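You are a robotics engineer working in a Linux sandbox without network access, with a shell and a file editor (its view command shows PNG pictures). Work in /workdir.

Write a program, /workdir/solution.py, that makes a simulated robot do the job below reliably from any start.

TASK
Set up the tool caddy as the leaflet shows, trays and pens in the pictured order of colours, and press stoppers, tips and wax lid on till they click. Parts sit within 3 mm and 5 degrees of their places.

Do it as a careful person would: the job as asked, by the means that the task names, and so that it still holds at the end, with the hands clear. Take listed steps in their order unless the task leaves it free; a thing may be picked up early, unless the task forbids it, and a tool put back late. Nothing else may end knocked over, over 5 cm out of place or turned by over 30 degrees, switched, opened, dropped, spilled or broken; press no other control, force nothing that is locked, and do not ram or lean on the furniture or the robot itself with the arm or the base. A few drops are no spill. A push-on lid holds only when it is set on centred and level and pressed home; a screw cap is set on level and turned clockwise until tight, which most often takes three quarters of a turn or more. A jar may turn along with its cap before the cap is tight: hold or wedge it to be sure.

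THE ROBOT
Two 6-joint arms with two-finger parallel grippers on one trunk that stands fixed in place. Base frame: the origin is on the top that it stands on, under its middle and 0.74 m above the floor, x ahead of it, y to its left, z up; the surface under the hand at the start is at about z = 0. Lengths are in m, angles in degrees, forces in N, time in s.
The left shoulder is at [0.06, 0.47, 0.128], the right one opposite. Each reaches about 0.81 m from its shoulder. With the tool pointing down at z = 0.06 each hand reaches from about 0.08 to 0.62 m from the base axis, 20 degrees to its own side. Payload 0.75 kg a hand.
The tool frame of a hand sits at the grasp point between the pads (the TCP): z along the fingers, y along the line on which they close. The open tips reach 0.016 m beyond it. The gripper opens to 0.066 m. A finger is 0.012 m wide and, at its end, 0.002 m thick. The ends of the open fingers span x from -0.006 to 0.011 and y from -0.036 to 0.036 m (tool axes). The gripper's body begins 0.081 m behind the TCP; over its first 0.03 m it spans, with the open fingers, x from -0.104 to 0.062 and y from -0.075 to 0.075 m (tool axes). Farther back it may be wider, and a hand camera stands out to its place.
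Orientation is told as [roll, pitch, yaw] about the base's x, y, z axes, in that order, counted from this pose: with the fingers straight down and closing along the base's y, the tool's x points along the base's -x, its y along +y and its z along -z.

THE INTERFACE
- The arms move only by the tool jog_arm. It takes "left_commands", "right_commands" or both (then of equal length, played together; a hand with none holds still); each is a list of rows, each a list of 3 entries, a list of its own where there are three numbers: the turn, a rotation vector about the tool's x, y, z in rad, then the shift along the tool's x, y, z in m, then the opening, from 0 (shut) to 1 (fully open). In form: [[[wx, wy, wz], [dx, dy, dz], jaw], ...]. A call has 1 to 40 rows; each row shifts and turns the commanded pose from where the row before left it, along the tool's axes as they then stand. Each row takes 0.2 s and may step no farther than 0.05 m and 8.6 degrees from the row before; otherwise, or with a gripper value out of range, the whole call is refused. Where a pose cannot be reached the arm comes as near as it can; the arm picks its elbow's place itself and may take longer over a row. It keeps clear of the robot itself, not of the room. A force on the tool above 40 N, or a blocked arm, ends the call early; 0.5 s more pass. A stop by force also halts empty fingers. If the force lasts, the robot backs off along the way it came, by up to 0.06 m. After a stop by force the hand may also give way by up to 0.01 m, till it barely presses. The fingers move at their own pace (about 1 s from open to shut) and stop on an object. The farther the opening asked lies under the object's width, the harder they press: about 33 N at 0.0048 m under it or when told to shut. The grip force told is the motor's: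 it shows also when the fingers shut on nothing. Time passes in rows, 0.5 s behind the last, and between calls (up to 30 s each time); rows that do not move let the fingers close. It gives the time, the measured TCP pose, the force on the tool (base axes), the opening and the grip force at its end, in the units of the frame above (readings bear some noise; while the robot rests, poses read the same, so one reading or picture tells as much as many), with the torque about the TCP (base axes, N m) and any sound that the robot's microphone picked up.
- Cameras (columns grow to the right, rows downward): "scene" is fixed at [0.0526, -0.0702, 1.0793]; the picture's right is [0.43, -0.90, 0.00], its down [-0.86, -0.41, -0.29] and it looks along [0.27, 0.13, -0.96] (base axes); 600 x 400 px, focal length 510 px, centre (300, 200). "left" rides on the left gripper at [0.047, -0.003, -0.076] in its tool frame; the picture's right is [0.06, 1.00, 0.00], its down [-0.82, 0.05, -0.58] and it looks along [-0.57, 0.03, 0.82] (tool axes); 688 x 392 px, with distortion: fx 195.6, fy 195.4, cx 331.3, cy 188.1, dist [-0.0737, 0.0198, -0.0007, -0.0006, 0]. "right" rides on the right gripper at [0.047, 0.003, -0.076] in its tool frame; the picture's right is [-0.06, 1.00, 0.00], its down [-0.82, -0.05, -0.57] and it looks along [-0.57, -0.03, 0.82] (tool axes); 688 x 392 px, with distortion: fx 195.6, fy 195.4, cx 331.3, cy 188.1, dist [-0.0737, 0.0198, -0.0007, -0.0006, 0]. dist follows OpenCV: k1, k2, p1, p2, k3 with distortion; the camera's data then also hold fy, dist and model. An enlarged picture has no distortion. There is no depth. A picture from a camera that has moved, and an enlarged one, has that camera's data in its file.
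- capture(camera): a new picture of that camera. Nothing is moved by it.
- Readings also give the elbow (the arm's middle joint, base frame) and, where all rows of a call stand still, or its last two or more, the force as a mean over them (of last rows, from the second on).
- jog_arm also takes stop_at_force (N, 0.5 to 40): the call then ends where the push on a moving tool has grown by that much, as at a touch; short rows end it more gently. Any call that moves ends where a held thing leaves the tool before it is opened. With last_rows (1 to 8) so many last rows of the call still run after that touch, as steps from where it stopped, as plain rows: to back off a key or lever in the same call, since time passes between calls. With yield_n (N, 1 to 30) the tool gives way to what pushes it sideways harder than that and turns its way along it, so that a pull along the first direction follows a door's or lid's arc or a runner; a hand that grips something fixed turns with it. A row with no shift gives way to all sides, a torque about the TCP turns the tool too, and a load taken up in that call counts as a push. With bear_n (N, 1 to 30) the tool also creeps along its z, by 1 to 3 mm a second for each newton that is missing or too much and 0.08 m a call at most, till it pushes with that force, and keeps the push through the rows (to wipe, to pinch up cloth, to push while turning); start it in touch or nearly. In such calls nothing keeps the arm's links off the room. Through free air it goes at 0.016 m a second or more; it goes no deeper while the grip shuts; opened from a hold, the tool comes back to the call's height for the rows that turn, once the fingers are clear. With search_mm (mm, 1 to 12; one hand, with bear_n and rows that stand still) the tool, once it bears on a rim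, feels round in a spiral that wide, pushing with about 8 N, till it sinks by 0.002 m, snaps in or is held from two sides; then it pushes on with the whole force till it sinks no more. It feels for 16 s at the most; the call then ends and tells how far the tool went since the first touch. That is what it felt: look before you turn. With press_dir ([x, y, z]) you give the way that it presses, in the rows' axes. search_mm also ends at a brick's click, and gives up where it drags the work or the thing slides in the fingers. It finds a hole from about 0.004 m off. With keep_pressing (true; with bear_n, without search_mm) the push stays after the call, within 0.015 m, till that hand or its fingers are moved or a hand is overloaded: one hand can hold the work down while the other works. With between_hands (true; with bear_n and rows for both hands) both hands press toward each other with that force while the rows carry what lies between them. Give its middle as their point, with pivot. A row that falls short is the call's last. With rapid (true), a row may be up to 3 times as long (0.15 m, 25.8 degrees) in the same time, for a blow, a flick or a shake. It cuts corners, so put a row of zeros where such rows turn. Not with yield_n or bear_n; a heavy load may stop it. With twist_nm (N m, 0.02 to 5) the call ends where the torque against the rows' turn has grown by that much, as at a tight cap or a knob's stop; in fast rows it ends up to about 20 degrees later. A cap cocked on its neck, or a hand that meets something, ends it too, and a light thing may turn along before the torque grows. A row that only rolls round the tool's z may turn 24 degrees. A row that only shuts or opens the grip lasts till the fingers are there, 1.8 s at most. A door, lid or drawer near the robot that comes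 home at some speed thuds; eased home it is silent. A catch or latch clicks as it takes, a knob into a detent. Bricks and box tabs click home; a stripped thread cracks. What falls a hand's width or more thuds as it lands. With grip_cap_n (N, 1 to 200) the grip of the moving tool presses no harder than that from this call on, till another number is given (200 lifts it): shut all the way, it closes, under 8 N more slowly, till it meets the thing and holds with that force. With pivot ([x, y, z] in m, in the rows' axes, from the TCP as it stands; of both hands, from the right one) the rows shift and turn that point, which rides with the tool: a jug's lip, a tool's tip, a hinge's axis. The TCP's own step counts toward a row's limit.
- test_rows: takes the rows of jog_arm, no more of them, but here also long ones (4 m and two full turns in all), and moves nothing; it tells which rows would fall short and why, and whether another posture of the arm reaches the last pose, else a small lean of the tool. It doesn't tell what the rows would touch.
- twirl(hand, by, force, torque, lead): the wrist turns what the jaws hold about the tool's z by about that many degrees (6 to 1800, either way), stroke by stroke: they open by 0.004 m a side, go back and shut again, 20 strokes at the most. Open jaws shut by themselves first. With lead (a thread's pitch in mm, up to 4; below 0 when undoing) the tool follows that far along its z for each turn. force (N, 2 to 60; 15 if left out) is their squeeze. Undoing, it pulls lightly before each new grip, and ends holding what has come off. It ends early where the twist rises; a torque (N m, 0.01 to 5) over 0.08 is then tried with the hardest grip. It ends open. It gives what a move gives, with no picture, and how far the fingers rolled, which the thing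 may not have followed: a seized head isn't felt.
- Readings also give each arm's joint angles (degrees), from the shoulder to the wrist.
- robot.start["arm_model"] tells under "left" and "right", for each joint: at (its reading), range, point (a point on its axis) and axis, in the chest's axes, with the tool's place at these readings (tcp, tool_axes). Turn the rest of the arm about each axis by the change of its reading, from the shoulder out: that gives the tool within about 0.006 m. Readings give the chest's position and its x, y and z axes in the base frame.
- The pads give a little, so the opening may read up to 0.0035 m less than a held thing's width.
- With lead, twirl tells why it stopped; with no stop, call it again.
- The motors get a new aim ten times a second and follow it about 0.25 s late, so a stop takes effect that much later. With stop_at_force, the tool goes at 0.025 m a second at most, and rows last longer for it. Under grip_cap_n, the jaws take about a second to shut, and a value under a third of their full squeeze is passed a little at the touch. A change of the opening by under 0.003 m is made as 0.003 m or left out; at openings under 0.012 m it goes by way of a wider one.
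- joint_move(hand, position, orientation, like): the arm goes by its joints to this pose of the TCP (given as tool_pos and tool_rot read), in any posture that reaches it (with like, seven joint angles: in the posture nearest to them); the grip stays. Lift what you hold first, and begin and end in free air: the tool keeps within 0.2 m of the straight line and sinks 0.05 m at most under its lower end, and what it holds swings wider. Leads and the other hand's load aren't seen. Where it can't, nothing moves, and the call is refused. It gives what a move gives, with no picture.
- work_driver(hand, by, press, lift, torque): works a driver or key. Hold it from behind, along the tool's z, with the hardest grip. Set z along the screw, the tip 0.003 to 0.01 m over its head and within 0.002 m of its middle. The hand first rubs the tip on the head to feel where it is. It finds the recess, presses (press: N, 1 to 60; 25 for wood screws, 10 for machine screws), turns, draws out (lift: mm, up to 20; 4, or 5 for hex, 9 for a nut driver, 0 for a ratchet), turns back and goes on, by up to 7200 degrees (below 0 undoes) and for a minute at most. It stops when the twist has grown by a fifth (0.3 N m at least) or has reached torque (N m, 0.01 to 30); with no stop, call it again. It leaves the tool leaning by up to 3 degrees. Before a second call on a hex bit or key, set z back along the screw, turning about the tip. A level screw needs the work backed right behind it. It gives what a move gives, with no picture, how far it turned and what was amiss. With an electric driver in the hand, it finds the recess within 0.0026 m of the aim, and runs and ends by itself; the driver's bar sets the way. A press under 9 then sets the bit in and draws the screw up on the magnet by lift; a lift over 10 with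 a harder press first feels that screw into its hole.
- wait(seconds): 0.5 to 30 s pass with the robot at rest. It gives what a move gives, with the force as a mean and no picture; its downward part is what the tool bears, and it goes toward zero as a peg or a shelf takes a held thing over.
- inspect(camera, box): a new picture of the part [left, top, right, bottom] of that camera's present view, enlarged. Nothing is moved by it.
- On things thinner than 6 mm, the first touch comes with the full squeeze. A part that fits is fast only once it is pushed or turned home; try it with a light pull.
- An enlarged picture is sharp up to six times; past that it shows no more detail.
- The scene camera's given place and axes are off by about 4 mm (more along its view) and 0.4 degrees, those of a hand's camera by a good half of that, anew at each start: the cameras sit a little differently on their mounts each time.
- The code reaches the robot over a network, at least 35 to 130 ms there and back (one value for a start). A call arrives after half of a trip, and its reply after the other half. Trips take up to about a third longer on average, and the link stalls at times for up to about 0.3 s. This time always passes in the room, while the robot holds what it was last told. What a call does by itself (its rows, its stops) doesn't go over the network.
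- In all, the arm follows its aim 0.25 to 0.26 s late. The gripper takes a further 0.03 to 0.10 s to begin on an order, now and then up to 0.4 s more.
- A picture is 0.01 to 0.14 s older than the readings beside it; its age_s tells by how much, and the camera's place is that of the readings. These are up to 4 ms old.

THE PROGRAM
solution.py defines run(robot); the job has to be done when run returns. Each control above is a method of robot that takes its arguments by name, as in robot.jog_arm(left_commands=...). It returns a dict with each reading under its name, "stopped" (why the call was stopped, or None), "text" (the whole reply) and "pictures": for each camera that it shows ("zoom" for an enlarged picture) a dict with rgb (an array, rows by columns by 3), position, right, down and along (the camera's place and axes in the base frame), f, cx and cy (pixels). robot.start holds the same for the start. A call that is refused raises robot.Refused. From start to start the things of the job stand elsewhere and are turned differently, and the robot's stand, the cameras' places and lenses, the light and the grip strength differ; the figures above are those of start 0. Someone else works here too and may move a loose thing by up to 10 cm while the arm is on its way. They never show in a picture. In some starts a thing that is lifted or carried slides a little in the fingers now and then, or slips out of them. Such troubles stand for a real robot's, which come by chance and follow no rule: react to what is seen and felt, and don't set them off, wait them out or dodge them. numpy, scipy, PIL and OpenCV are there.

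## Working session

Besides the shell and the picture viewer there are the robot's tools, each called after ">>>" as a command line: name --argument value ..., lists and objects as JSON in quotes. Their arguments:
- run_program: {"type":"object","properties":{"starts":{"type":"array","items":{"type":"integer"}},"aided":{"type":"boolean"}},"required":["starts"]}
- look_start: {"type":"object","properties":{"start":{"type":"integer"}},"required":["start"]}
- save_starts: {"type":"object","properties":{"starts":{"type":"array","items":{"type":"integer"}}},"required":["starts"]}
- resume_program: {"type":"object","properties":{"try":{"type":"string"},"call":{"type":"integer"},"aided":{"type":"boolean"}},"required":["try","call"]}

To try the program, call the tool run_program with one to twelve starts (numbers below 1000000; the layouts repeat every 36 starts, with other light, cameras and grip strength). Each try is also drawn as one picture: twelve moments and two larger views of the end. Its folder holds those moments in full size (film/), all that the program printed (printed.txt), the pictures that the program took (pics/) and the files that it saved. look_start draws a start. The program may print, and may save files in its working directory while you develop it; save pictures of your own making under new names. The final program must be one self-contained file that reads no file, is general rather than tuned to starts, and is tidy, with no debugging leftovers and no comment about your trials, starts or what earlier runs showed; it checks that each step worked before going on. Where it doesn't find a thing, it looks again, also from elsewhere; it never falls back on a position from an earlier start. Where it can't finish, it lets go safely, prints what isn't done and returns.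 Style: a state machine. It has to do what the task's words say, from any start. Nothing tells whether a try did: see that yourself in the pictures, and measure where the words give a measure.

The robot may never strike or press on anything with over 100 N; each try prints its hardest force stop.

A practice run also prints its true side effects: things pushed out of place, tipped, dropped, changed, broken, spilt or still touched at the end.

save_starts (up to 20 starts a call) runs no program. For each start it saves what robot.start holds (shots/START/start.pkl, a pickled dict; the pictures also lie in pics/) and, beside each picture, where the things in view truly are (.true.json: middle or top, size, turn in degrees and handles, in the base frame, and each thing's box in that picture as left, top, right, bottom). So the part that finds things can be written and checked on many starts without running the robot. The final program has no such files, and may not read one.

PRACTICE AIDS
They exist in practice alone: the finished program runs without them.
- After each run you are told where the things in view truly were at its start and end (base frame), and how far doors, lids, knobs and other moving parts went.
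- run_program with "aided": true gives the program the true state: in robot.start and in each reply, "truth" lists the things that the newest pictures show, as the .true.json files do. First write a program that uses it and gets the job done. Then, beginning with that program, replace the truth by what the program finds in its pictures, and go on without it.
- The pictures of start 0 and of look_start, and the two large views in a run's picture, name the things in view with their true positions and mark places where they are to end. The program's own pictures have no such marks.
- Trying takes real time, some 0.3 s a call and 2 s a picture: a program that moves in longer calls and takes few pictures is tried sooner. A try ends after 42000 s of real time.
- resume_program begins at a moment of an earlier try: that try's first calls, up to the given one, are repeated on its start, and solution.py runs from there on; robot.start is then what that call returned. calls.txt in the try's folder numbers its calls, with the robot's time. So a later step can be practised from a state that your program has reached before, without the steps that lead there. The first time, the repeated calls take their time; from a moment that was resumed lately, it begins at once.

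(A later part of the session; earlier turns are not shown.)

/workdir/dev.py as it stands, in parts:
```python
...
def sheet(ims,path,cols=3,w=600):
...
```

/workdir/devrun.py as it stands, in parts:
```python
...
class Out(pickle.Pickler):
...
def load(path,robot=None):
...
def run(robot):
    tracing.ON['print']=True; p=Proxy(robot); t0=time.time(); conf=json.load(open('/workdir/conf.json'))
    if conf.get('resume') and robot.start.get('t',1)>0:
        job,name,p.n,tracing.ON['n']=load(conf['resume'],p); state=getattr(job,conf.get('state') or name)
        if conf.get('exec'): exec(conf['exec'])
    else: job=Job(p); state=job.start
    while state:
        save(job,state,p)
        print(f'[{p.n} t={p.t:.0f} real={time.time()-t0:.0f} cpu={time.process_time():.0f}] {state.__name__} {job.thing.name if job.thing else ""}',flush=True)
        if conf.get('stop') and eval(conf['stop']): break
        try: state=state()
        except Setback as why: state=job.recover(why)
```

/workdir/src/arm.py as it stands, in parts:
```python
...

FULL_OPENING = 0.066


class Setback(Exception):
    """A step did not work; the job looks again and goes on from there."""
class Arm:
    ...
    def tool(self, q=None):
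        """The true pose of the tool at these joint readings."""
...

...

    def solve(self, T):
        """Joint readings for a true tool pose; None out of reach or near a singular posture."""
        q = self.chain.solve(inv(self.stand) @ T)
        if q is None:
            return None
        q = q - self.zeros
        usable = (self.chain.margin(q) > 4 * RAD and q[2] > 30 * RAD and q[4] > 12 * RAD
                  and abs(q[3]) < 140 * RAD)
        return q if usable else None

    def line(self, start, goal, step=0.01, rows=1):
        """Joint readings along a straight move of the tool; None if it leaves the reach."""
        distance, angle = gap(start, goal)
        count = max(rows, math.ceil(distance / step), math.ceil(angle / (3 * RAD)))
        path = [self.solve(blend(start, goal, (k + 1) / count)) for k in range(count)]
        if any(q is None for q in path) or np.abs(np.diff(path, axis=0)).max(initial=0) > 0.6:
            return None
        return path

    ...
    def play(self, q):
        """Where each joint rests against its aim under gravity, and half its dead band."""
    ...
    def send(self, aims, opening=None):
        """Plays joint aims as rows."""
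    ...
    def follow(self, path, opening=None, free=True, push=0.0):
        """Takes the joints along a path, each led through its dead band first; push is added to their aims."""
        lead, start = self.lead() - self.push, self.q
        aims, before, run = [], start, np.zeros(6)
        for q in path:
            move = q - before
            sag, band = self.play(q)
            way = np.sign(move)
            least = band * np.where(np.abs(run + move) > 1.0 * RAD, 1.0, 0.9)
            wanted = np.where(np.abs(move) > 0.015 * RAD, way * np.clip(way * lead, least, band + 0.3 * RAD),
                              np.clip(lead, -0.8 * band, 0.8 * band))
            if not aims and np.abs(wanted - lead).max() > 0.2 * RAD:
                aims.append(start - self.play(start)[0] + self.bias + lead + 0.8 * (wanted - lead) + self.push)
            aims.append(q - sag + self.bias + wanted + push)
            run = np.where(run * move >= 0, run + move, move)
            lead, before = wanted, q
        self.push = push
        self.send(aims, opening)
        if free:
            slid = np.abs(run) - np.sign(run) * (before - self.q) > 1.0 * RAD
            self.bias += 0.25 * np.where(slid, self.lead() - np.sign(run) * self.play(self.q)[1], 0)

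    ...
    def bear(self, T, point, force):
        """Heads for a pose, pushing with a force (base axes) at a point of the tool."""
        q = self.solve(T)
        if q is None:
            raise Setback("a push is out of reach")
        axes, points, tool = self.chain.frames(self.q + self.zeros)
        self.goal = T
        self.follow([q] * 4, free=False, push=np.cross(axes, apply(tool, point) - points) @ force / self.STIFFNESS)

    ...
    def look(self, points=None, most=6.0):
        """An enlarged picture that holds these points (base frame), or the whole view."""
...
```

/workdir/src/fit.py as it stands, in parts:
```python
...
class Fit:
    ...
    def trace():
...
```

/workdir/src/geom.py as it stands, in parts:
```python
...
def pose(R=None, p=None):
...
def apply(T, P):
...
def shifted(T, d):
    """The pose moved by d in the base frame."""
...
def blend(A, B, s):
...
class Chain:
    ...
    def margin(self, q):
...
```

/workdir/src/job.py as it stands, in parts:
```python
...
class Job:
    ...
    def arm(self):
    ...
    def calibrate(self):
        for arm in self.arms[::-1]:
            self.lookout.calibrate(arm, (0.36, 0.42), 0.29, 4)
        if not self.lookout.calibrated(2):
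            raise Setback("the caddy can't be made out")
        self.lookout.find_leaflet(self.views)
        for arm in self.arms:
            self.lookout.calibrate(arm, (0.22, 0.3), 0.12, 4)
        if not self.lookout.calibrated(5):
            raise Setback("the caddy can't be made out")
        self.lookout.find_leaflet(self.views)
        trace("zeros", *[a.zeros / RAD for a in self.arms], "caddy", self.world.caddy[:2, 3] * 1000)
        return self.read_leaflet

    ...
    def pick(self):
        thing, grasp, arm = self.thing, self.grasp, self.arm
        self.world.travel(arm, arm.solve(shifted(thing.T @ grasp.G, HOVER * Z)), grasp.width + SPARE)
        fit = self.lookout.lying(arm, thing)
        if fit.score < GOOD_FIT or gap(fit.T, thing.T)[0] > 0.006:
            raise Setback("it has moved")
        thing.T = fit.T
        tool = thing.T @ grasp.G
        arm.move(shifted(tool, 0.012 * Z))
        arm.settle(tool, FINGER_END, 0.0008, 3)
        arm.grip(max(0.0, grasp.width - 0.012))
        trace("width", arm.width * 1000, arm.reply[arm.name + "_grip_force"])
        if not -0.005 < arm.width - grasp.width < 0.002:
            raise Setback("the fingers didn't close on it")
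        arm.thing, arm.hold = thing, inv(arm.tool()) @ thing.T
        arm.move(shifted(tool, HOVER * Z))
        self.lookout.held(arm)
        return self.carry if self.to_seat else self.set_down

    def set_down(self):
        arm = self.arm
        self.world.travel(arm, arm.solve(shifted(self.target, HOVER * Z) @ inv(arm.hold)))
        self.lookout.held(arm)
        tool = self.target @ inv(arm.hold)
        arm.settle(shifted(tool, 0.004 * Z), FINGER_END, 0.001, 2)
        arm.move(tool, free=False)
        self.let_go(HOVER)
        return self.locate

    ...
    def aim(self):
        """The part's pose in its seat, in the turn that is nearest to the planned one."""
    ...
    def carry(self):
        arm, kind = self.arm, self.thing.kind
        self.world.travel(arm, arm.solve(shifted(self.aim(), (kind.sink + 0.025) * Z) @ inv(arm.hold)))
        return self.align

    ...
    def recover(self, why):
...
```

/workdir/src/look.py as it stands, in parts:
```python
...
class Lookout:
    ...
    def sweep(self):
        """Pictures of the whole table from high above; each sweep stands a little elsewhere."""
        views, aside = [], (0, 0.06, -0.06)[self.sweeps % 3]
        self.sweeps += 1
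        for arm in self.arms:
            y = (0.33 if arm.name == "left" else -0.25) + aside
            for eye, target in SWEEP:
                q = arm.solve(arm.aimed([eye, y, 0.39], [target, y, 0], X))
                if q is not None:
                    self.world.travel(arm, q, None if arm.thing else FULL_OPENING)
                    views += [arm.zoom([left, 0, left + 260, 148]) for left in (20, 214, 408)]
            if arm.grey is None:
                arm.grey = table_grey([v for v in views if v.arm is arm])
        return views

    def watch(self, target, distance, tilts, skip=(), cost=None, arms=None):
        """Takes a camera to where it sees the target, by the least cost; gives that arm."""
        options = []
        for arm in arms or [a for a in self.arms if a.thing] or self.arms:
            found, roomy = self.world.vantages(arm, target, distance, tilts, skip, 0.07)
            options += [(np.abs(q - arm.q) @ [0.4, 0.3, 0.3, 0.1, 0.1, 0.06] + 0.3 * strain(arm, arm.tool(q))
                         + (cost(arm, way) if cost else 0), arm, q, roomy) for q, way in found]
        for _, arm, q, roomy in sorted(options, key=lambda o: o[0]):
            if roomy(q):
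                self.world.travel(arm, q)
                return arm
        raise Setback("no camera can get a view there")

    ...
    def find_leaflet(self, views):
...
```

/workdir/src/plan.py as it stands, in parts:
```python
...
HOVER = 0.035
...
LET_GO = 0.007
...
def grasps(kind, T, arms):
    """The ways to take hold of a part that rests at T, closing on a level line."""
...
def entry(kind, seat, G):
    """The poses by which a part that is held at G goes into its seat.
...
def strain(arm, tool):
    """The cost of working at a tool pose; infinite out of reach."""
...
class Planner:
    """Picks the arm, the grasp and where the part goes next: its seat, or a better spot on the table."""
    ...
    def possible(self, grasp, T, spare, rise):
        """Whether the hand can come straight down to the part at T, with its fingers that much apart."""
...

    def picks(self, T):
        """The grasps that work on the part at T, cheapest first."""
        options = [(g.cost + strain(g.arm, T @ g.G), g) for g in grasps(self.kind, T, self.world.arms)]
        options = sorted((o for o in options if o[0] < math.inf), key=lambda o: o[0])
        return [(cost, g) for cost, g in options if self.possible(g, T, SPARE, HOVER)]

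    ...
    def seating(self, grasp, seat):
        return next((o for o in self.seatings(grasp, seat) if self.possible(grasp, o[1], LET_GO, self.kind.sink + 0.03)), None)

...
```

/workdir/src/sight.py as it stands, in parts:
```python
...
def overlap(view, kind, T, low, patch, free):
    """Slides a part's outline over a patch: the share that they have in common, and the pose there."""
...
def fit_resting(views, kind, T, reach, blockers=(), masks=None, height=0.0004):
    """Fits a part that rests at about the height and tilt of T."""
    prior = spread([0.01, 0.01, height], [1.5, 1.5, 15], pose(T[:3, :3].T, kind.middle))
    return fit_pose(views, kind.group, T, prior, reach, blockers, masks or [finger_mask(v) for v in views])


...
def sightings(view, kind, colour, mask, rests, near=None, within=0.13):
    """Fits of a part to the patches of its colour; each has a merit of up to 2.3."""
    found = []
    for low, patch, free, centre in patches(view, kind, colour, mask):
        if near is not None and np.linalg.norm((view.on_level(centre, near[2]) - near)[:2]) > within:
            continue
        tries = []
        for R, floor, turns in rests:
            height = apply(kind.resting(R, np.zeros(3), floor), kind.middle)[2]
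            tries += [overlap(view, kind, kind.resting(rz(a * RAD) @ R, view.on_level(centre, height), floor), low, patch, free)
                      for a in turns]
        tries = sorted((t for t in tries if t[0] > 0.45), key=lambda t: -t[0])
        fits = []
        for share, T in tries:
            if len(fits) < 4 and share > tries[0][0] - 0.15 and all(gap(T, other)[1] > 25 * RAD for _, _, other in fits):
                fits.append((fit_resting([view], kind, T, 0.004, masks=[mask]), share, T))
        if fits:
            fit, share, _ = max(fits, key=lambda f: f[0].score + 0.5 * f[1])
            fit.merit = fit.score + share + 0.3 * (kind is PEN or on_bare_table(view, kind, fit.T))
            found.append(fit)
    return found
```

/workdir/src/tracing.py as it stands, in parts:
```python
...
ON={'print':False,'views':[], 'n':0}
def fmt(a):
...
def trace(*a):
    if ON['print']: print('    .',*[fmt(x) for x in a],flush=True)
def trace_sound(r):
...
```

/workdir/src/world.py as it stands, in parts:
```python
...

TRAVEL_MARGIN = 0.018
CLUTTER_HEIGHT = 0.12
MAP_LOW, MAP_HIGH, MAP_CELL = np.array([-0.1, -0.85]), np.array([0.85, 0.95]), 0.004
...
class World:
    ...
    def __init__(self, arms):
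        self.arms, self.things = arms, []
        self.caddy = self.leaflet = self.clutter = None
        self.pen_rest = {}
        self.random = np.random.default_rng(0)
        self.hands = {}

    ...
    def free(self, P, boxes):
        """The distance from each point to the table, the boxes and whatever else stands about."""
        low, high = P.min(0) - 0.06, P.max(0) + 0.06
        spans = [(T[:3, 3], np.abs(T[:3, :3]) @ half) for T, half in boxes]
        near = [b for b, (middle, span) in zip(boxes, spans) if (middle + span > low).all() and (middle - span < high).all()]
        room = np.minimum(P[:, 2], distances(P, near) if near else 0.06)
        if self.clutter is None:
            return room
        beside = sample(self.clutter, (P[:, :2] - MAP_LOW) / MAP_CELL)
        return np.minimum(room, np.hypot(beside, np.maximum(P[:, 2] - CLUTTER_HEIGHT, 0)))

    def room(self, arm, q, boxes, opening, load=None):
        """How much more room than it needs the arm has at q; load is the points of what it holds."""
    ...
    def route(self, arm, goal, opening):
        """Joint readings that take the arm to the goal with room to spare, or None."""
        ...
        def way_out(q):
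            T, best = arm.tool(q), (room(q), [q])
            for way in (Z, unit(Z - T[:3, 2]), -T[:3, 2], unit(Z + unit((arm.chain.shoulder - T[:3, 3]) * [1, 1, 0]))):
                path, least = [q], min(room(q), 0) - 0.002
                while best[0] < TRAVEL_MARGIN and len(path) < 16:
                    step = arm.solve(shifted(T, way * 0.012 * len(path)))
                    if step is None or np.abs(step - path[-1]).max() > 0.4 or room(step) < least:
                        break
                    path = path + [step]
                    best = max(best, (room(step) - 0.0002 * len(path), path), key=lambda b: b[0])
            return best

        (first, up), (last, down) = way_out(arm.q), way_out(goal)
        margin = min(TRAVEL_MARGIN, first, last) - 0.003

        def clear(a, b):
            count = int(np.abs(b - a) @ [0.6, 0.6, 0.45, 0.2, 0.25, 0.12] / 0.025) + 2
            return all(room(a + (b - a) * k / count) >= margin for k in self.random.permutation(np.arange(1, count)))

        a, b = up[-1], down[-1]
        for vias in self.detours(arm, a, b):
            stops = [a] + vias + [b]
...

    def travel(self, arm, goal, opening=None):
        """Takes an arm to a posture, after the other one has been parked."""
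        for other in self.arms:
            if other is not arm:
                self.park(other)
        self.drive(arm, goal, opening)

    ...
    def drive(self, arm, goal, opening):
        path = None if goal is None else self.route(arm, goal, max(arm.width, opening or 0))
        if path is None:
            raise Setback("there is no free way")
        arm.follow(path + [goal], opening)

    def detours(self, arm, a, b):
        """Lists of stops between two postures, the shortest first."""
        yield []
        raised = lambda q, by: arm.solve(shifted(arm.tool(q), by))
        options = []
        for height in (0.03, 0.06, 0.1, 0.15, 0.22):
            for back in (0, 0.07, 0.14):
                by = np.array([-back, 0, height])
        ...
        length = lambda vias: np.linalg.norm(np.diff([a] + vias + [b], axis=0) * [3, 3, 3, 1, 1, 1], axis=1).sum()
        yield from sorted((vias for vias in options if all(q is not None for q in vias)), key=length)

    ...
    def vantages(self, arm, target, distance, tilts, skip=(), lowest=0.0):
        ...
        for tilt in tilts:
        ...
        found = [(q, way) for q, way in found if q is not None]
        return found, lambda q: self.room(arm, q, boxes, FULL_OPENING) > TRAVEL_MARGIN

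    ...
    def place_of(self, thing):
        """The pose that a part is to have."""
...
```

>>> run_program --starts '[0]'

```text
start 0: the program ran to its end; ended at 74 s after 52 calls; force stops 0; side effects: none; picture: runs/018_start0/film.png
truly, at the start (base frame, m): tool caddy middle [0.334, 0.005, 0.017], turned -91.0 degrees; spouted tray middle [0.258, 0.269, 0.009], turned 154.0 degrees; spouted tray middle [0.12, 0.113, 0.009], turned -9.0 degrees; spouted tray middle [0.379, 0.41, 0.009], turned 52.0 degrees; spouted tray middle [0.469, 0.205, 0.009], turned 5.0 degrees; resin pen middle [0.252, -0.351, 0.019], turned -80.0 degrees; resin pen middle [0.236, -0.255, 0.019], turned -80.0 degrees; resin pen middle [0.244, -0.304, 0.019], turned -80.0 degrees; wax pot middle [0.193, -0.163, 0.011], turned 42.0 degrees; spout stopper middle [0.385, 0.303, 0.005], turned 79.0 degrees; spout stopper middle [0.155, 0.299, 0.005], turned -133.0 degrees; spout stopper middle [0.546, 0.283, 0.005], turned -39.0 degrees; spout stopper middle [0.395, 0.175, 0.005], turned 30.0 degrees; placer tip middle [0.362, -0.171, 0.007], turned 131.0 degrees; placer tip middle [0.355, -0.292, 0.007], turned -114.0 degrees; placer tip middle [0.359, -0.443, 0.007], turned 107.0 degrees
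truly, at the end (base frame, m): tool caddy middle [0.334, 0.005, 0.017], turned -91.0 degrees; spouted tray middle [0.258, 0.269, 0.009], turned 154.0 degrees; spouted tray middle [0.12, 0.113, 0.009], turned -9.0 degrees; spouted tray middle [0.379, 0.41, 0.009], turned 52.0 degrees; spouted tray middle [0.469, 0.205, 0.009], turned 5.0 degrees; resin pen middle [0.252, -0.351, 0.019], turned -80.0 degrees; resin pen middle [0.236, -0.255, 0.019], turned -80.0 degrees; resin pen middle [0.244, -0.304, 0.019], turned -80.0 degrees; wax pot middle [0.193, -0.163, 0.011], turned 42.0 degrees; spout stopper middle [0.385, 0.303, 0.005], turned 79.0 degrees; spout stopper middle [0.155, 0.299, 0.005], turned -133.0 degrees; spout stopper middle [0.546, 0.283, 0.005], turned -39.0 degrees; spout stopper middle [0.395, 0.175, 0.005], turned 30.0 degrees; placer tip middle [0.362, -0.171, 0.007], turned 131.0 degrees; placer tip middle [0.355, -0.292, 0.007], turned -114.0 degrees; placer tip middle [0.359, -0.443, 0.007], turned 107.0 degrees
[0 t=0 real=0 cpu=0] start 
[2 t=4 real=3 cpu=0] survey 
    . rough caddy 0.87 [332.5 2.5]
[35 t=35 real=37 cpu=1] calibrate 
    . fit 025_calibrate 0.93 [-6.3 -9.4 -8.3][3.0 1.2 178.3]
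    . fit 026_calibrate 0.95 [1.9 0.8 0.5][0.1 -0.2 -0.1]
    . fit 027_calibrate 0.88 [-2.6 1.2 -1.9][0.3 -0.2 0.1]
    . fit 028_calibrate 0.94 [-0.4 0.8 -0.0][-0.2 0.0 0.0]
    . fit 029_calibrate 0.96 [-22.3 16.4 -18.9][-1.0 4.4 4.8]
    . fit 030_calibrate 0.96 [0.1 0.0 1.1][0.0 -0.1 -0.3]
    . fit 031_calibrate 0.94 [-0.7 -1.9 -0.5][-0.0 -0.1 0.0]
    . fit 032_calibrate 0.95 [0.2 0.1 -0.0][-0.0 0.1 0.0]
    . leaflet 0.56 [526.5 -33.0 6.6]
setback: None there is no free way
```

```bash
cd /workdir && python - <<'EOF'
def sub(path,a,b,count=1):
    s=open(path).read(); assert a in s,(path,a[:50]); open(path,'w').write(s.replace(a,b,count))
sub('devrun.py','''        except Setback as why: state=job.recover(why)''','''        except Setback as why:
            print('    at',' < '.join(f'{f.name}:{f.lineno}' for f in traceback.extract_tb(why.__traceback__)[:0:-1]),f'call {p.n}')
            Out(open(f'states/{p.n:04d}_setback.pk','wb')).dump((job,'setback',p.n,tracing.ON['n']))
            state=job.recover(why)''')
sub('src/world.py','''        if path is None:
            raise Setback("there is no free way")''','''        if path is None:
            trace("no way", arm.name, arm.q / RAD, goal is not None and goal / RAD)
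            raise Setback("there is no free way")''')
EOF
tail -22 runs/018_start0/calls.txt | tr '\n' ';'; ls runs/018_start0/states
```

```text
31 33.0 s inspect;32 34.7 s jog_arm;33 34.9 s inspect;34 35.0 s inspect;35 35.2 s inspect;36 38.3 s jog_arm;37 38.4 s inspect;38 40.9 s jog_arm;39 41.0 s inspect;40 47.2 s jog_arm;41 47.3 s inspect;42 50.1 s jog_arm;43 50.2 s inspect;44 54.5 s jog_arm;45 61.6 s jog_arm;46 61.7 s inspect;47 64.9 s jog_arm;48 65.0 s inspect;49 70.4 s jog_arm;50 70.5 s inspect;51 74.3 s jog_arm;52 74.4 s inspect;0000_start.pkl
0002_survey.pkl
0035_calibrate.pkl
```

View /workdir/runs/018_start0/film.png

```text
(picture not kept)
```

```bash
cd /workdir && cat > ed.py <<'EOF'
def sub(path,a,b,count=1):
    path='/workdir/'+path if '/' in path or path.startswith('dev') else '/workdir/src/'+path
    s=open(path).read(); assert a in s,(path,a[:60]); open(path,'w').write(s.replace(a,b,count))
def between(path,a,b,new):
    """replace from the start of a up to (not including) b"""
    path='/workdir/src/'+path; s=open(path).read(); i=s.index(a); j=s.index(b,i) if b else len(s); open(path,'w').write(s[:i]+new+s[j:])
EOF
python - <<'EOF'
from ed import *
between('world.py','    def travel(self','    def detours','''    def reach(self, arm, goal, opening=None):
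        """Takes an arm to a posture, after the other one has been parked; tells whether there was a way."""
        path = None if goal is None else self.route(arm, goal, max(arm.width, opening or 0))
        if path is not None:
            for other in self.arms:
                if other is not arm:
                    self.park(other)
            arm.follow(path + [goal], opening)
        return path is not None

    def travel(self, arm, goal, opening=None):
        if not self.reach(arm, goal, opening):
            trace("no way", arm.name, arm.q / RAD, goal is not None and goal / RAD)
            raise Setback("there is no free way")

    def park(self, arm):
        if np.abs(arm.q - arm.parking).max() > 5 * RAD:
            self.travel(arm, arm.parking)

''')
sub('world.py','''        yield from sorted((vias for vias in options if all(q is not None for q in vias)), key=length)''',
'''        hubs = [arm.parking] + [arm.solve(pose(TOOL_DOWN, [0.3, arm.chain.shoulder[1] * s, 0.3])) for s in (0.6, 0.2)]
        for hub in (hub for hub in hubs if hub is not None):
            options += [[hub], [np.r_[hub[:3], a[3:]], np.r_[hub[:3], b[3:]]]]
        yield from sorted((vias for vias in options if all(q is not None for q in vias)), key=length)''')
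sub('world.py','return found, lambda q: self.room(arm, q, boxes, FULL_OPENING) > TRAVEL_MARGIN','return found, lambda q: self.room(arm, q, boxes, FULL_OPENING) > self.margin + 0.003')
sub('world.py','while best[0] < TRAVEL_MARGIN and','while best[0] < self.margin and')
sub('world.py','margin = min(TRAVEL_MARGIN, first, last) - 0.003','margin = min(self.margin, first, last) - 0.003')
sub('world.py','        self.pen_rest = {}\n','        self.pen_rest = {}\n        self.margin = FIRST_MARGIN\n')
sub('world.py','TRAVEL_MARGIN = 0.018\n','FIRST_MARGIN, TRAVEL_MARGIN = 0.045, 0.018\n')
sub('world.py','low, high = P.min(0) - 0.06, P.max(0) + 0.06','low, high = P.min(0) - 0.1, P.max(0) + 0.1')
sub('world.py','if near else 0.06)','if near else 0.1)')
sub('look.py','''            if roomy(q):
                self.world.travel(arm, q)
                return arm''','''            if roomy(q) and self.world.reach(arm, q):
                return arm''')
sub('look.py','''            world.travel(arm, q)
            view = arm.look(apply(world.caddy, CADDY.corners * [1.25''','''            if not world.reach(arm, q):
                continue
            view = arm.look(apply(world.caddy, CADDY.corners * [1.25''')
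sub('job.py','''        self.lookout.find_leaflet(self.views)
        for arm in self.arms:''','''        self.lookout.find_leaflet(self.views)
        self.world.margin = TRAVEL_MARGIN
        for arm in self.arms:''')
EOF
```

```text
(no output)
```

>>> run_program --starts '[0]'

```text
start 0: the program ran to its end; ended at 275 s after 150 calls; force stops 0; side effects: caddy tray pink is still touched; picture: runs/019_start0/film.png
truly, at the start (base frame, m): tool caddy middle [0.334, 0.005, 0.017], turned -91.0 degrees; spouted tray middle [0.258, 0.269, 0.009], turned 154.0 degrees; spouted tray middle [0.12, 0.113, 0.009], turned -9.0 degrees; spouted tray middle [0.379, 0.41, 0.009], turned 52.0 degrees; spouted tray middle [0.469, 0.205, 0.009], turned 5.0 degrees; resin pen middle [0.252, -0.351, 0.019], turned -80.0 degrees; resin pen middle [0.236, -0.255, 0.019], turned -80.0 degrees; resin pen middle [0.244, -0.304, 0.019], turned -80.0 degrees; wax pot middle [0.193, -0.163, 0.011], turned 42.0 degrees; spout stopper middle [0.385, 0.303, 0.005], turned 79.0 degrees; spout stopper middle [0.155, 0.299, 0.005], turned -133.0 degrees; spout stopper middle [0.546, 0.283, 0.005], turned -39.0 degrees; spout stopper middle [0.395, 0.175, 0.005], turned 30.0 degrees; placer tip middle [0.362, -0.171, 0.007], turned 131.0 degrees; placer tip middle [0.355, -0.292, 0.007], turned -114.0 degrees; placer tip middle [0.359, -0.443, 0.007], turned 107.0 degrees
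truly, at the end (base frame, m): tool caddy middle [0.387, 0.0, 0.017], turned -96.0 degrees; spouted tray middle [0.372, 0.099, 0.021], turned -96.0 degrees; spouted tray middle [0.365, 0.035, 0.021], turned -96.0 degrees; spouted tray middle [0.358, -0.029, 0.04], turned -96.0 degrees; spouted tray middle [0.469, 0.205, 0.009], turned 5.0 degrees; resin pen middle [0.252, -0.351, 0.019], turned -80.0 degrees; resin pen middle [0.236, -0.255, 0.019], turned -80.0 degrees; resin pen middle [0.244, -0.304, 0.019], turned -80.0 degrees; wax pot middle [0.193, -0.163, 0.011], turned 42.0 degrees; spout stopper middle [0.385, 0.303, 0.005], turned 79.0 degrees; spout stopper middle [0.155, 0.299, 0.005], turned -133.0 degrees; spout stopper middle [0.546, 0.283, 0.005], turned -39.0 degrees; spout stopper middle [0.395, 0.175, 0.005], turned 30.0 degrees; placer tip middle [0.362, -0.171, 0.007], turned 131.0 degrees; placer tip middle [0.355, -0.292, 0.007], turned -114.0 degrees; placer tip middle [0.359, -0.443, 0.007], turned 107.0 degrees
.93 [0.4 -0.2 0.2][-0.3 -1.1 0.0]
[107 t=208 real=168 cpu=13] plan white tray
    . plan left True [0.0 -0.0 -1.0] [0.0 0.0 -1.0]
[107 t=208 real=168 cpu=13] pick white tray
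    . fit 050_lying-white-tray 0.93 [0.4 -0.3 0.3][0.5 -0.2 0.1]
    . settle [-0.5 0.7 -0.5]
    . settle [-0.6 1.2 -1.5]
    . settle [-0.0 -0.4 -1.2]
    . width 43.90 33.00
    . fit 051_held-white-tray 0.92 [0.8 -0.1 -0.0][-0.1 -0.0 0.4]
[116 t=220 real=177 cpu=13] carry white tray
[117 t=226 real=183 cpu=14] align white tray
    . fit 052_caddy 0.85 [-0.5 -0.0 -0.2][-0.1 0.2 0.1]
    . fit 053_held-white-tray 0.91 [-0.1 -0.0 -0.0][-0.1 -0.0 -0.0]
    . fit 053_caddy 0.74 [0.1 0.5 -0.1][-0.0 0.0 -0.3]
[120 t=227 real=185 cpu=14] insert white tray
    . settle [1.2 0.7 -0.5]
    . settle [1.4 -1.2 -1.0]
    . settle [-1.6 0.7 -0.9]
    . settle [-0.8 1.1 0.1]
    . settle [0.5 -0.6 1.0]
    . miss [-0.7 -3.8 8.6] [-8.0 0.1 0.1] force [-5.5 5.9 -0.8]
    . miss [-0.0 -1.2 6.2] [-7.4 0.0 -0.1] force [-5.1 6.1 0.9]
    . miss [0.7 0.3 3.2] [-3.7 -0.1 0.1] force [7.3 -11.2 -0.4]
    . miss [0.4 0.5 0.5] [0.2 -0.2 -0.0] force [6.8 -10.5 -0.8]
[130 t=242 real=200 cpu=14] press white tray
    . miss [0.4 0.5 0.5] [0.2 -0.2 -0.0] force [6.8 -10.5 -0.8]
    . miss [-0.0 0.2 0.5] [0.1 -0.1 0.1] force [-2.8 4.7 2.3]
    . miss [-0.0 0.1 0.5] [0.0 0.0 -0.0] force [-6.9 10.3 5.1]
    . miss [-0.0 0.1 0.4] [-0.0 -0.0 0.0] force [4.0 -7.0 1.7]
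[135 t=249 real=207 cpu=14] check white tray
    . fit 054_caddy 0.86 [0.3 -0.7 0.4][-0.0 -0.1 0.1]
    . fit 054_seated-white-tray 0.91 [0.3 0.3 -0.1][-0.0 0.2 -0.2]
[137 t=253 real=211 cpu=14] choose white tray
[137 t=253 real=211 cpu=14] locate pink tray
    . examine pink tray 55 2.07
    . fit 055_examine-pink-tray 0.95 [0.7 -0.8 -0.1][-2.1 0.8 -0.3]
[139 t=256 real=214 cpu=14] plan pink tray
    . plan left True [-0.0 0.0 -1.0] [0.0 0.0 -1.0]
[139 t=256 real=214 cpu=14] pick pink tray
    . fit 056_lying-pink-tray 0.94 [-0.1 -0.0 0.2][-0.1 0.4 0.0]
    . settle [0.3 0.2 -0.6]
    . width 43.90 32.80
    . fit 057_held-pink-tray 0.93 [0.4 0.5 -0.1][0.1 -0.1 0.3]
[146 t=265 real=222 cpu=14] carry pink tray
[147 t=273 real=230 cpu=14] align pink tray
    . fit 058_caddy 0.77 [-0.7 0.2 -0.2][0.3 0.1 0.2]
    . fit 059_held-pink-tray 0.93 [-0.0 -0.0 -0.0][-0.1 -0.1 0.0]
    . fit 059_caddy 0.74 [0.4 0.1 -0.2][-0.4 0.2 -0.6]
[150 t=275 real=233 cpu=15] insert pink tray
    at move:164 < insert:157 call 150
setback: pink tray a straight move is out of reach
```

```bash
cd /workdir && head -78 runs/019_start0/printed.txt | cut -c1-170
```

```text
[0 t=0 real=0 cpu=0] start 
[2 t=4 real=3 cpu=0] survey 
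    . rough caddy 0.88 [332.5 2.5]
[35 t=34 real=34 cpu=1] calibrate 
    . fit 025_calibrate 0.91 [-8.4 -2.9 -5.2][3.7 0.2 178.8]
    . fit 026_calibrate 0.88 [4.7 0.5 2.2][0.3 0.8 -0.1]
    . fit 027_calibrate 0.90 [-1.6 3.8 1.5][0.1 -0.5 -0.1]
    . fit 028_calibrate 0.93 [0.1 -0.6 0.5][-0.3 0.0 0.0]
    . fit 029_calibrate 0.96 [-23.2 8.6 -11.2][-1.2 3.4 3.7]
    . fit 030_calibrate 0.92 [-3.7 -3.3 -0.1][-0.2 0.3 -0.2]
    . fit 031_calibrate 0.95 [-0.8 3.7 -2.7][0.1 0.2 0.1]
    . fit 032_calibrate 0.94 [-0.4 0.3 0.7][0.1 -0.1 0.1]
    . leaflet 0.58 [528.8 -32.9 4.0]
    . fit 033_calibrate 0.90 [0.3 0.2 -0.2][-0.0 -0.0 -0.1]
    . fit 034_calibrate 0.96 [0.5 -0.1 -0.0][-0.0 -0.0 0.2]
    . fit 035_calibrate 0.87 [-0.2 -1.0 -0.2][-0.2 -0.1 0.2]
    . fit 036_calibrate 0.92 [52.2 -5.9 -0.3][-0.1 0.1 -4.7]
    . fit 037_calibrate 0.96 [0.3 0.0 -0.4][0.0 -0.2 -0.0]
    . fit 038_calibrate 0.93 [0.4 0.5 0.2][0.3 -0.1 0.0]
    . fit 039_calibrate 0.92 [-0.4 0.6 -0.4][-0.0 -0.3 0.1]
    . fit 040_calibrate 0.94 [-0.2 -0.4 -0.1][0.1 -0.0 -0.1]
    . leaflet 0.59 [528.8 -32.9 4.0]
    . zeros [1.1 0.2 -0.4 -3.4 -0.9 -2.8] [0.6 -0.5 -0.0 -1.9 -0.9 -1.4] caddy [391.0 -0.1]
[70 t=131 real=103 cpu=6] read_leaflet 
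    . orders 41 (None, 0.0) (['purple', 'orange', 'teal'], np.float32(1.0))
    . orders 42 (['green', 'white', 'pink', 'blue'], np.float32(1.0)) (['purple', 'orange', 'teal'], np.float32(1.0))
    . found tray green 2.14@0.262,0.270
    . found tray white 1.87@0.124,0.114
    . found tray pink 2.00@0.383,0.411
    . found tray blue 1.95@0.473,0.205
    . found stopper yellow 2.15@0.159,0.300 2.13@0.550,0.283 2.11@0.389,0.304 2.08@0.398,0.176
    . found wax pot wax 2.07@0.196,-0.162
    . found lid red 2.09@0.443,-0.202 1.70@0.195,-0.164
    . found pen purple 1.97@0.255,-0.352
    . found pen orange 1.92@0.240,-0.255
    . found pen teal 1.97@0.248,-0.304
    . found tip white 1.94@0.359,-0.292 1.93@0.366,-0.170 1.88@0.363,-0.443
[74 t=142 real=116 cpu=12] choose 
[74 t=142 real=116 cpu=12] locate green tray
    . examine green tray 43 2.11
    . fit 043_examine-green-tray 0.94 [0.4 -0.4 -0.1][-0.7 -0.6 -0.0]
[77 t=159 real=126 cpu=12] plan green tray
    . plan left True [-0.0 -0.0 -1.0] [-0.0 -0.0 -1.0]
[77 t=159 real=126 cpu=12] pick green tray
    . fit 044_lying-green-tray 0.95 [0.1 -0.1 -0.0][0.4 -0.1 0.1]
    . settle [0.3 0.5 -0.1]
    . width 43.90 32.70
    . fit 045_held-green-tray 0.95 [-0.3 0.2 -0.2][0.0 -0.1 0.0]
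[84 t=169 real=133 cpu=13] carry green tray
[86 t=179 real=142 cpu=13] align green tray
    . fit 046_caddy 0.84 [-0.6 0.1 0.1][-0.1 -0.1 0.2]
    . fit 047_held-green-tray 0.94 [-0.0 0.0 0.0][0.0 -0.0 0.0]
    . fit 047_caddy 0.74 [0.0 0.3 -0.1][-0.2 0.1 -0.3]
[89 t=181 real=144 cpu=13] insert green tray
    . settle [0.3 1.1 -1.2]
    . settle [-0.3 0.3 -1.6]
    . settle [-0.4 0.5 -1.3]
    . settle [-0.0 0.5 0.0]
    . miss [0.1 -3.5 9.2] [-7.9 0.1 0.2] force [-0.5 -0.4 2.7]
    . miss [0.1 -0.0 6.6] [-7.2 -0.1 0.1] force [1.0 -2.0 1.9]
    . miss [0.3 0.1 3.4] [-3.9 0.0 0.3] force [4.5 -6.5 0.1]
    . miss [-0.1 0.9 0.4] [0.2 0.1 -0.1] force [7.0 -6.8 -0.5]
[98 t=194 real=156 cpu=13] press green tray
    . miss [-0.1 0.9 0.4] [0.2 0.1 -0.1] force [7.0 -6.8 -0.5]
    . miss [-0.1 0.8 0.6] [0.2 -0.1 -0.1] force [-0.3 1.1 6.5]
    . miss [-0.1 0.8 0.5] [0.2 -0.1 0.0] force [2.2 -1.9 9.4]
    . miss [-0.2 0.8 0.4] [0.2 -0.1 0.2] force [2.8 -3.2 1.3]
[103 t=201 real=163 cpu=13] check green tray
    . fit 048_caddy 0.86 [0.7 -0.3 0.0][0.3 -0.2 0.0]
    . fit 048_seated-green-tray 0.91 [0.5 0.0 -0.3][0.1 0.2 0.1]
[105 t=205 real=166 cpu=13] choose green tray
[105 t=205 real=166 cpu=13] locate white tray
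    . examine white tray 49 1.70
    . fit 049_examine-white-tray 0.93 [0.4 -0.2 0.2][-0.3 -1.1 0.0]
[107 t=208 real=168 cpu=13] plan white tray
    . plan left True [0.0 -0.0 -1.0] [0.0 0.0 -1.0]
[107 t=208 real=168 cpu=13] pick white tray
    . fit 050_lying-white-tray 0.93 [0.4 -0.3 0.3][0.5 -0.2 0.1]
```

```bash
cd /workdir && python - <<'EOF'
from ed import *
sub('tracing.py',"""    if ON['print']: print('    .',*[fmt(x) for x in a],flush=True)""","""    if ON['print']: log('    .',*[fmt(x) for x in a])
def log(*a):
    with open('trace.txt','a') as f: print(*a,file=f)""")
sub('devrun.py',"""        print(f'[{p.n} t={p.t:.0f} real={time.time()-t0:.0f} cpu={time.process_time():.0f}] {state.__name__} {job.thing.name if job.thing else ""}',flush=True)""",
"""        tracing.log(f'[{p.n} t={p.t:.0f} cpu={time.process_time():.0f}] {state.__name__} {job.thing.name if job.thing and state.__name__ in ("locate","insert","check") else ""}')""")
sub('devrun.py',"""            print('    at',""","""            tracing.log('    SETBACK',why,'at',""")
sub('plan.py','''    def picks(self, T):''','''    def enters(self, grasp, T):
        """Whether the hand can take the part into its seat at T, let go and leave."""
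        arm = grasp.arm
        poses = entry(self.kind, T, grasp.G)
        path = [arm.solve(P @ grasp.G) for P in [shifted(poses[0], 0.01 * Z)] + poses]
        return (all(q is not None for q in path) and np.abs(np.diff(path, axis=0)).max() < 0.5
                and self.world.room(arm, path[2], self.boxes[arm], grasp.width) >= -0.001
                and self.possible(grasp, T, LET_GO, self.kind.sink + 0.03))

    def picks(self, T):''')
sub('plan.py','if self.possible(grasp, o[1], LET_GO, self.kind.sink + 0.03)), None)','if self.enters(grasp, o[1])), None)')
sub('arm.py','''    def solve(self, T):
        """Joint readings for a true tool pose; None out of reach or near a singular posture."""''','''    def solve(self, T, reserve=RESERVE):
        """Joint readings for a true tool pose; None within reserve of a joint's end or of a singular posture."""''')
sub('arm.py','''        usable = (self.chain.margin(q) > 4 * RAD and q[2] > 30 * RAD and q[4] > 12 * RAD
                  and abs(q[3]) < 140 * RAD)
        return q if usable else None''','''        left = min(self.chain.margin(q) - 2 * RAD, q[2] - 24 * RAD, q[4] - 8 * RAD, 146 * RAD - abs(q[3]))
        return q if left > reserve else None''')
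sub('arm.py','FULL_OPENING = 0.066\n','FULL_OPENING = 0.066\nRESERVE = 4 * RAD\n')
sub('arm.py','path = [self.solve(blend(start, goal, (k + 1) / count)) for k in range(count)]','path = [self.solve(blend(start, goal, (k + 1) / count), 0) for k in range(count)]')
sub('arm.py','''        q = self.solve(T)
        if q is None:
            raise Setback("a push''','''        q = self.solve(T, 0)
        if q is None:
            raise Setback("a push''')
sub('world.py','step = arm.solve(shifted(T, way * 0.012 * len(path)))','step = arm.solve(shifted(T, way * 0.012 * len(path)), 0)')
between('world.py','    def travel(self','    def park','''    def travel(self, arm, tool, opening=None):
        """Takes an arm to a pose of its tool."""
        if not self.reach(arm, arm.solve(tool, 0), opening):
            trace("no way", arm.name, arm.q / RAD, tool[:3, 3] * 1000, arm.solve(tool, 0) is not None)
            raise Setback("there is no free way")

''')
sub('world.py','self.travel(arm, arm.parking)','self.travel(arm, arm.tool(arm.parking))')
sub('look.py','''                if q is not None:
                    self.world.travel(arm, q, None if arm.thing else FULL_OPENING)
''','''                if self.world.reach(arm, q, None if arm.thing else FULL_OPENING):
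''')
sub('job.py','arm.solve(shifted(thing.T @ grasp.G, HOVER * Z))','shifted(thing.T @ grasp.G, HOVER * Z)')
sub('job.py','arm.solve(shifted(self.target, HOVER * Z) @ inv(arm.hold))','shifted(self.target, HOVER * Z) @ inv(arm.hold)')
sub('job.py','arm.solve(shifted(self.aim(), (kind.sink + 0.025) * Z) @ inv(arm.hold))','shifted(self.aim(), (kind.sink + 0.025) * Z) @ inv(arm.hold)')
EOF
cat > rs.py <<'EOF'
# rs.py RUN CALL [stop expression] [exec]: sets up a resume
import sys,glob,json
run=sorted(glob.glob(f'/workdir/runs/{int(sys.argv[1].split(":")[0]):03d}_start{sys.argv[1].split(":")[1] if ":" in sys.argv[1] else "*"}'))[0]
c=sys.argv[2]; name=None
if ':' in c: c,name=c.split(':')
f=sorted(glob.glob(f'{run}/states/{int(c):04d}_{name or "*"}.pk*'))
print(f)
json.dump(dict(resume=f[0],stop=sys.argv[3] if len(sys.argv)>3 else '',exec=sys.argv[4] if len(sys.argv)>4 else '',state=sys.argv[5] if len(sys.argv)>5 else ''),open('/workdir/conf.json','w'))
EOF
python rs.py 19 139:plan "state==job.locate and job.thing.kind is POT"; sed -n 136,141p runs/019_start0/calls.txt
```

```text
['/workdir/runs/019_start0/states/0139_plan.pkl']
136 252.7 s jog_arm
137 252.8 s inspect
138 255.8 s jog_arm
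139 255.9 s inspect
140 259.0 s jog_arm
141 259.1 s inspect
```

>>> resume_program --try "019_start0" --call 139

```text
start 0: the program ran to its end; ended at 335 s after 48 calls; force stops 0; side effects: none; picture: runs/020_start0/film.png
truly, at the start (base frame, m): tool caddy middle [0.334, 0.005, 0.017], turned -91.0 degrees; spouted tray middle [0.258, 0.269, 0.009], turned 154.0 degrees; spouted tray middle [0.12, 0.113, 0.009], turned -9.0 degrees; spouted tray middle [0.379, 0.41, 0.009], turned 52.0 degrees; spouted tray middle [0.469, 0.205, 0.009], turned 5.0 degrees; resin pen middle [0.252, -0.351, 0.019], turned -80.0 degrees; resin pen middle [0.236, -0.255, 0.019], turned -80.0 degrees; resin pen middle [0.244, -0.304, 0.019], turned -80.0 degrees; wax pot middle [0.193, -0.163, 0.011], turned 42.0 degrees; spout stopper middle [0.385, 0.303, 0.005], turned 79.0 degrees; spout stopper middle [0.155, 0.299, 0.005], turned -133.0 degrees; spout stopper middle [0.546, 0.283, 0.005], turned -39.0 degrees; spout stopper middle [0.395, 0.175, 0.005], turned 30.0 degrees; placer tip middle [0.362, -0.171, 0.007], turned 131.0 degrees; placer tip middle [0.355, -0.292, 0.007], turned -114.0 degrees; placer tip middle [0.359, -0.443, 0.007], turned 107.0 degrees
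truly, at the end (base frame, m): tool caddy middle [0.387, 0.0, 0.017], turned -96.0 degrees; spouted tray middle [0.372, 0.099, 0.021], turned -96.0 degrees; spouted tray middle [0.365, 0.035, 0.021], turned -96.0 degrees; spouted tray middle [0.358, -0.029, 0.021], turned -96.0 degrees; spouted tray middle [0.469, 0.205, 0.009], turned 5.0 degrees; resin pen middle [0.252, -0.351, 0.019], turned -80.0 degrees; resin pen middle [0.236, -0.255, 0.019], turned -80.0 degrees; resin pen middle [0.244, -0.304, 0.019], turned -80.0 degrees; wax pot middle [0.193, -0.163, 0.011], turned 42.0 degrees; spout stopper middle [0.385, 0.303, 0.005], turned 79.0 degrees; spout stopper middle [0.155, 0.299, 0.005], turned -133.0 degrees; spout stopper middle [0.546, 0.283, 0.005], turned -39.0 degrees; spout stopper middle [0.395, 0.175, 0.005], turned 30.0 degrees; placer tip middle [0.362, -0.171, 0.007], turned 131.0 degrees; placer tip middle [0.355, -0.292, 0.007], turned -114.0 degrees; placer tip middle [0.359, -0.443, 0.007], turned 107.0 degrees
setback: blue tray no grasp takes it to its place
```

```bash
cd /workdir; cat runs/020_start0/trace.txt | cut -c1-150 | tail -32; ls runs/020_start0/states | tail -3; cat > t8.py <<'EOF'
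from devrun import *
job=load(sorted(glob.glob(sys.argv[1]+'/states/*setback.pk'))[0])[0]; w=job.world; th=job.thing
P=Planner(w,th); seat=w.place_of(th); print(th.name,th.middle,seat[:3,3],[a.chain.shoulder for a in w.arms])
picks=P.picks(th.T); print('picks',[(g.arm.name,round(c,2)) for c,g in picks])
for g in grasps(th.kind,th.T,w.arms):
    print(g.arm.name,(seat@g.G)[:3,2],strain(g.arm,seat@g.G),P.seating(g,seat) is not None)
EOF
python t8.py runs/020_start0
```

```text
    . settle [0.0 -0.4 -0.6]
    . width 43.90 33.10
    . fit 061_held-pink-tray 0.93 [0.1 -0.6 0.3][0.0 0.3 0.3]
[163 t=296 cpu=1] carry 
[164 t=301 cpu=2] align 
    . fit 062_caddy 0.81 [-0.3 0.0 -0.6][0.3 0.4 -0.1]
    . fit 063_held-pink-tray 0.94 [0.0 0.0 -0.0][-0.1 0.0 0.0]
    . fit 063_caddy 0.65 [0.4 0.3 0.0][-0.1 -0.1 0.0]
[167 t=302 cpu=2] insert pink tray
    . settle [-0.4 -0.2 -1.3]
    . settle [0.5 0.2 1.2]
    . settle [2.0 -0.4 -1.3]
    . settle [0.4 -1.5 -1.1]
    . settle [0.6 0.8 2.3]
    . miss [-0.5 -2.4 11.3] [-7.8 0.2 0.1] force [1.0 2.9 3.6]
    . miss [0.7 -1.2 6.2] [-7.3 -0.2 0.2] force [-4.3 -4.0 3.2]
    . miss [-0.4 -0.1 3.4] [-3.6 -0.3 -0.1] force [5.0 9.0 0.4]
    . miss [-0.6 0.4 1.0] [0.0 0.2 0.1] force [6.7 10.6 -0.3]
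[177 t=317 cpu=2] press 
    . miss [-0.6 0.4 1.0] [0.0 0.2 0.1] force [6.7 10.6 -0.3]
    . miss [-0.5 0.5 1.2] [0.4 0.3 0.1] force [1.2 1.7 10.1]
    . miss [-0.4 0.4 1.2] [0.2 0.0 -0.0] force [-5.8 -9.4 4.8]
    . miss [-0.4 0.3 1.1] [0.2 0.0 -0.0] force [0.2 -0.9 2.6]
[182 t=324 cpu=2] check pink tray
    . fit 064_caddy 0.76 [-0.5 0.3 0.2][-0.1 -0.3 -0.1]
    . fit 064_seated-pink-tray 0.92 [0.5 0.4 0.1][0.2 0.2 -0.1]
[184 t=328 cpu=2] choose 
[184 t=328 cpu=2] locate blue tray
    . examine blue tray 65 1.77
    . fit 065_examine-blue-tray 0.60 [0.7 -1.3 0.1][-1.3 -2.8 5.1]
[187 t=335 cpu=2] plan 
    SETBACK no grasp takes it to its place at plan:77 call 187
0184_locate.pkl
0187_plan.pkl
0187_setback.pk
blue tray [0.47 0.2  0.01] [ 0.35 -0.09  0.01] [array([0.06, 0.47, 0.13]), array([ 0.06, -0.47,  0.13])]
picks [('left', np.float64(0.0)), ('left', np.float64(0.0)), ('left', np.float64(0.07)), ('left', np.float64(0.07)), ('left', np.float64(0.07)), ('left', np.float64(0.07)), ('left', np.float64(0.28)), ('left', np.float64(0.28)), ('left', np.float64(0.36)), ('left', np.float64(0.44)), ('left', np.float64(0.62)), ('left', np.float64(0.62))]
left [-0.72  0.08 -0.69] inf False
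right [-0.72  0.08 -0.69] 0.6655912396349918 False
left [-0.52  0.06 -0.85] inf False
right [-0.52  0.06 -0.85] 0.2995206439891631 False
left [-0.28  0.03 -0.96] inf False
right [-0.28  0.03 -0.96] 0.0815021694663844 False
left [-0.02  0.   -1.  ] inf False
right [-0.02  0.   -1.  ] 0.0005615100176172754 False
left [ 0.23 -0.03 -0.97] inf False
right [ 0.23 -0.03 -0.97] 0.0566986664133641 False
left [ 0.48 -0.05 -0.88] 0.39692900955415933 False
right [ 0.48 -0.05 -0.88] 0.24991363812246273 False
left [ 0.69 -0.08 -0.72] 0.5802064232013541 False
right [ 0.69 -0.08 -0.72] 0.5802064232013541 False
left [ 0.69 -0.08 -0.72] 0.5802064232013541 False
right [ 0.69 -0.08 -0.72] 0.5802064232013541 False
left [ 0.48 -0.05 -0.88] 0.4684767402237419 False
right [ 0.48 -0.05 -0.88] 0.24991363812246273 False
left [ 0.23 -0.03 -0.97] inf False
right [ 0.23 -0.03 -0.97] 0.0566986664133641 False
left [-0.02  0.   -1.  ] inf False
right [-0.02  0.   -1.  ] 0.0005615100176172754 False
left [-0.28  0.03 -0.96] inf False
right [-0.28  0.03 -0.96] 0.0815021694663844 False
left [-0.52  0.06 -0.85] inf False
right [-0.52  0.06 -0.85] 0.2995206439891631 False
left [-0.72  0.08 -0.69] inf False
right [-0.72  0.08 -0.69] 0.6846169942418641 False
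```

```bash
cd /workdir && cat > fv.py <<'EOF'
# fv.py RUN numbers...: sheet of fit overlays
from dev import *
a=sys.argv[1].split(':'); run=sorted(glob.glob(f'/workdir/runs/{int(a[0]):03d}_start{a[1] if len(a)>1 else "*"}'))[0]
files=[f for n in sys.argv[2:] for f in sorted(glob.glob(f'{run}/fits/{int(n.split("_")[0]):03d}_{n.split("_")[1] if "_" in n else ""}*'))]
ims=[cv2.convertScaleAbs(cv2.imread(f)[...,::-1],alpha=1.25) for f in files]
sheet(ims,'v/a.png',2 if len(ims)<5 else 3,620 if len(ims)<5 else 470); print(ims[0].shape)
EOF
python fv.py 20 62 63 65
```

```text
(389, 688, 3)
```

View /workdir/v/a.png

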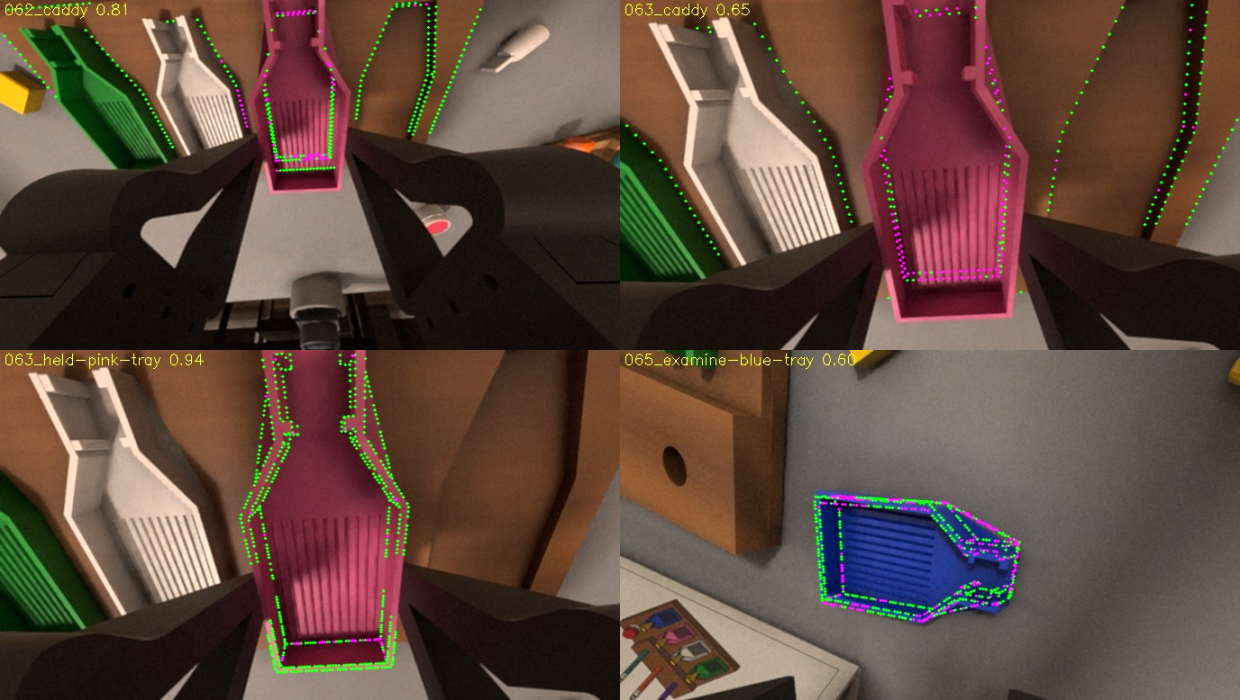

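```bash
cd /workdir && python - <<'EOF'
from ed import *
sub('parts.py','weights=[0.6, 0.3], sides=0, caps=(False, False))','weights=[0.6, 0.3], sides=0, caps=(True, False))')
sub('sight.py','[1.5, 1.5, 15], pose(T[:3, :3].T, kind.middle))','[0.5, 0.5, 15], pose(T[:3, :3].T, kind.middle))')
between('sight.py','''        fits = []
        for share, T in tries:''','''        if fits:''','''        fits = []
        for share, T in tries:
            if len(fits) < 4 and share > tries[0][0] - 0.15 and all(gap(T, other)[1] > 25 * RAD for _, _, other in fits):
                about = pose(None, apply(T, kind.middle))
                for turn in (4, -4, 2, -2) if kind.half.max() > 0.03 else ():
                    turned = about @ pose(rz(turn * RAD)) @ inv(about) @ T
                    share, T = max((share, T), overlap(view, kind, turned, low, patch, free), key=lambda t: t[0])
                fits.append((fit_resting([view], kind, T, 0.003, masks=[mask]), share, T))
''')
sub('arm.py','''        self.push = push
        self.send(aims, opening)
''','''        self.push = push
        self.send(aims, opening)
        trace_move(self, start, path[-1], free)
''')
open('/workdir/src/tracing.py','a').write('''
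def trace_move(arm,start,goal,free):
    if ON['print']:
        with open('moves.pkl','ab') as f: pickle.dump((arm.name,start,goal,arm.q,arm.aim,arm.bias.copy(),arm.play(arm.q),free),f)
''')
EOF
python rs.py 20 184:locate "state==job.locate and job.thing.kind is POT"; head -3 runs/020_start0/calls.txt; tail -5 runs/020_start0/calls.txt
```

```text
['/workdir/runs/020_start0/states/0184_locate.pkl']
1 1.6 s joint_move
2 3.6 s joint_move
3 9.5 s jog_arm
183 328.1 s jog_arm
184 328.2 s inspect
185 332.4 s jog_arm
186 335.1 s jog_arm
187 335.2 s inspect
```

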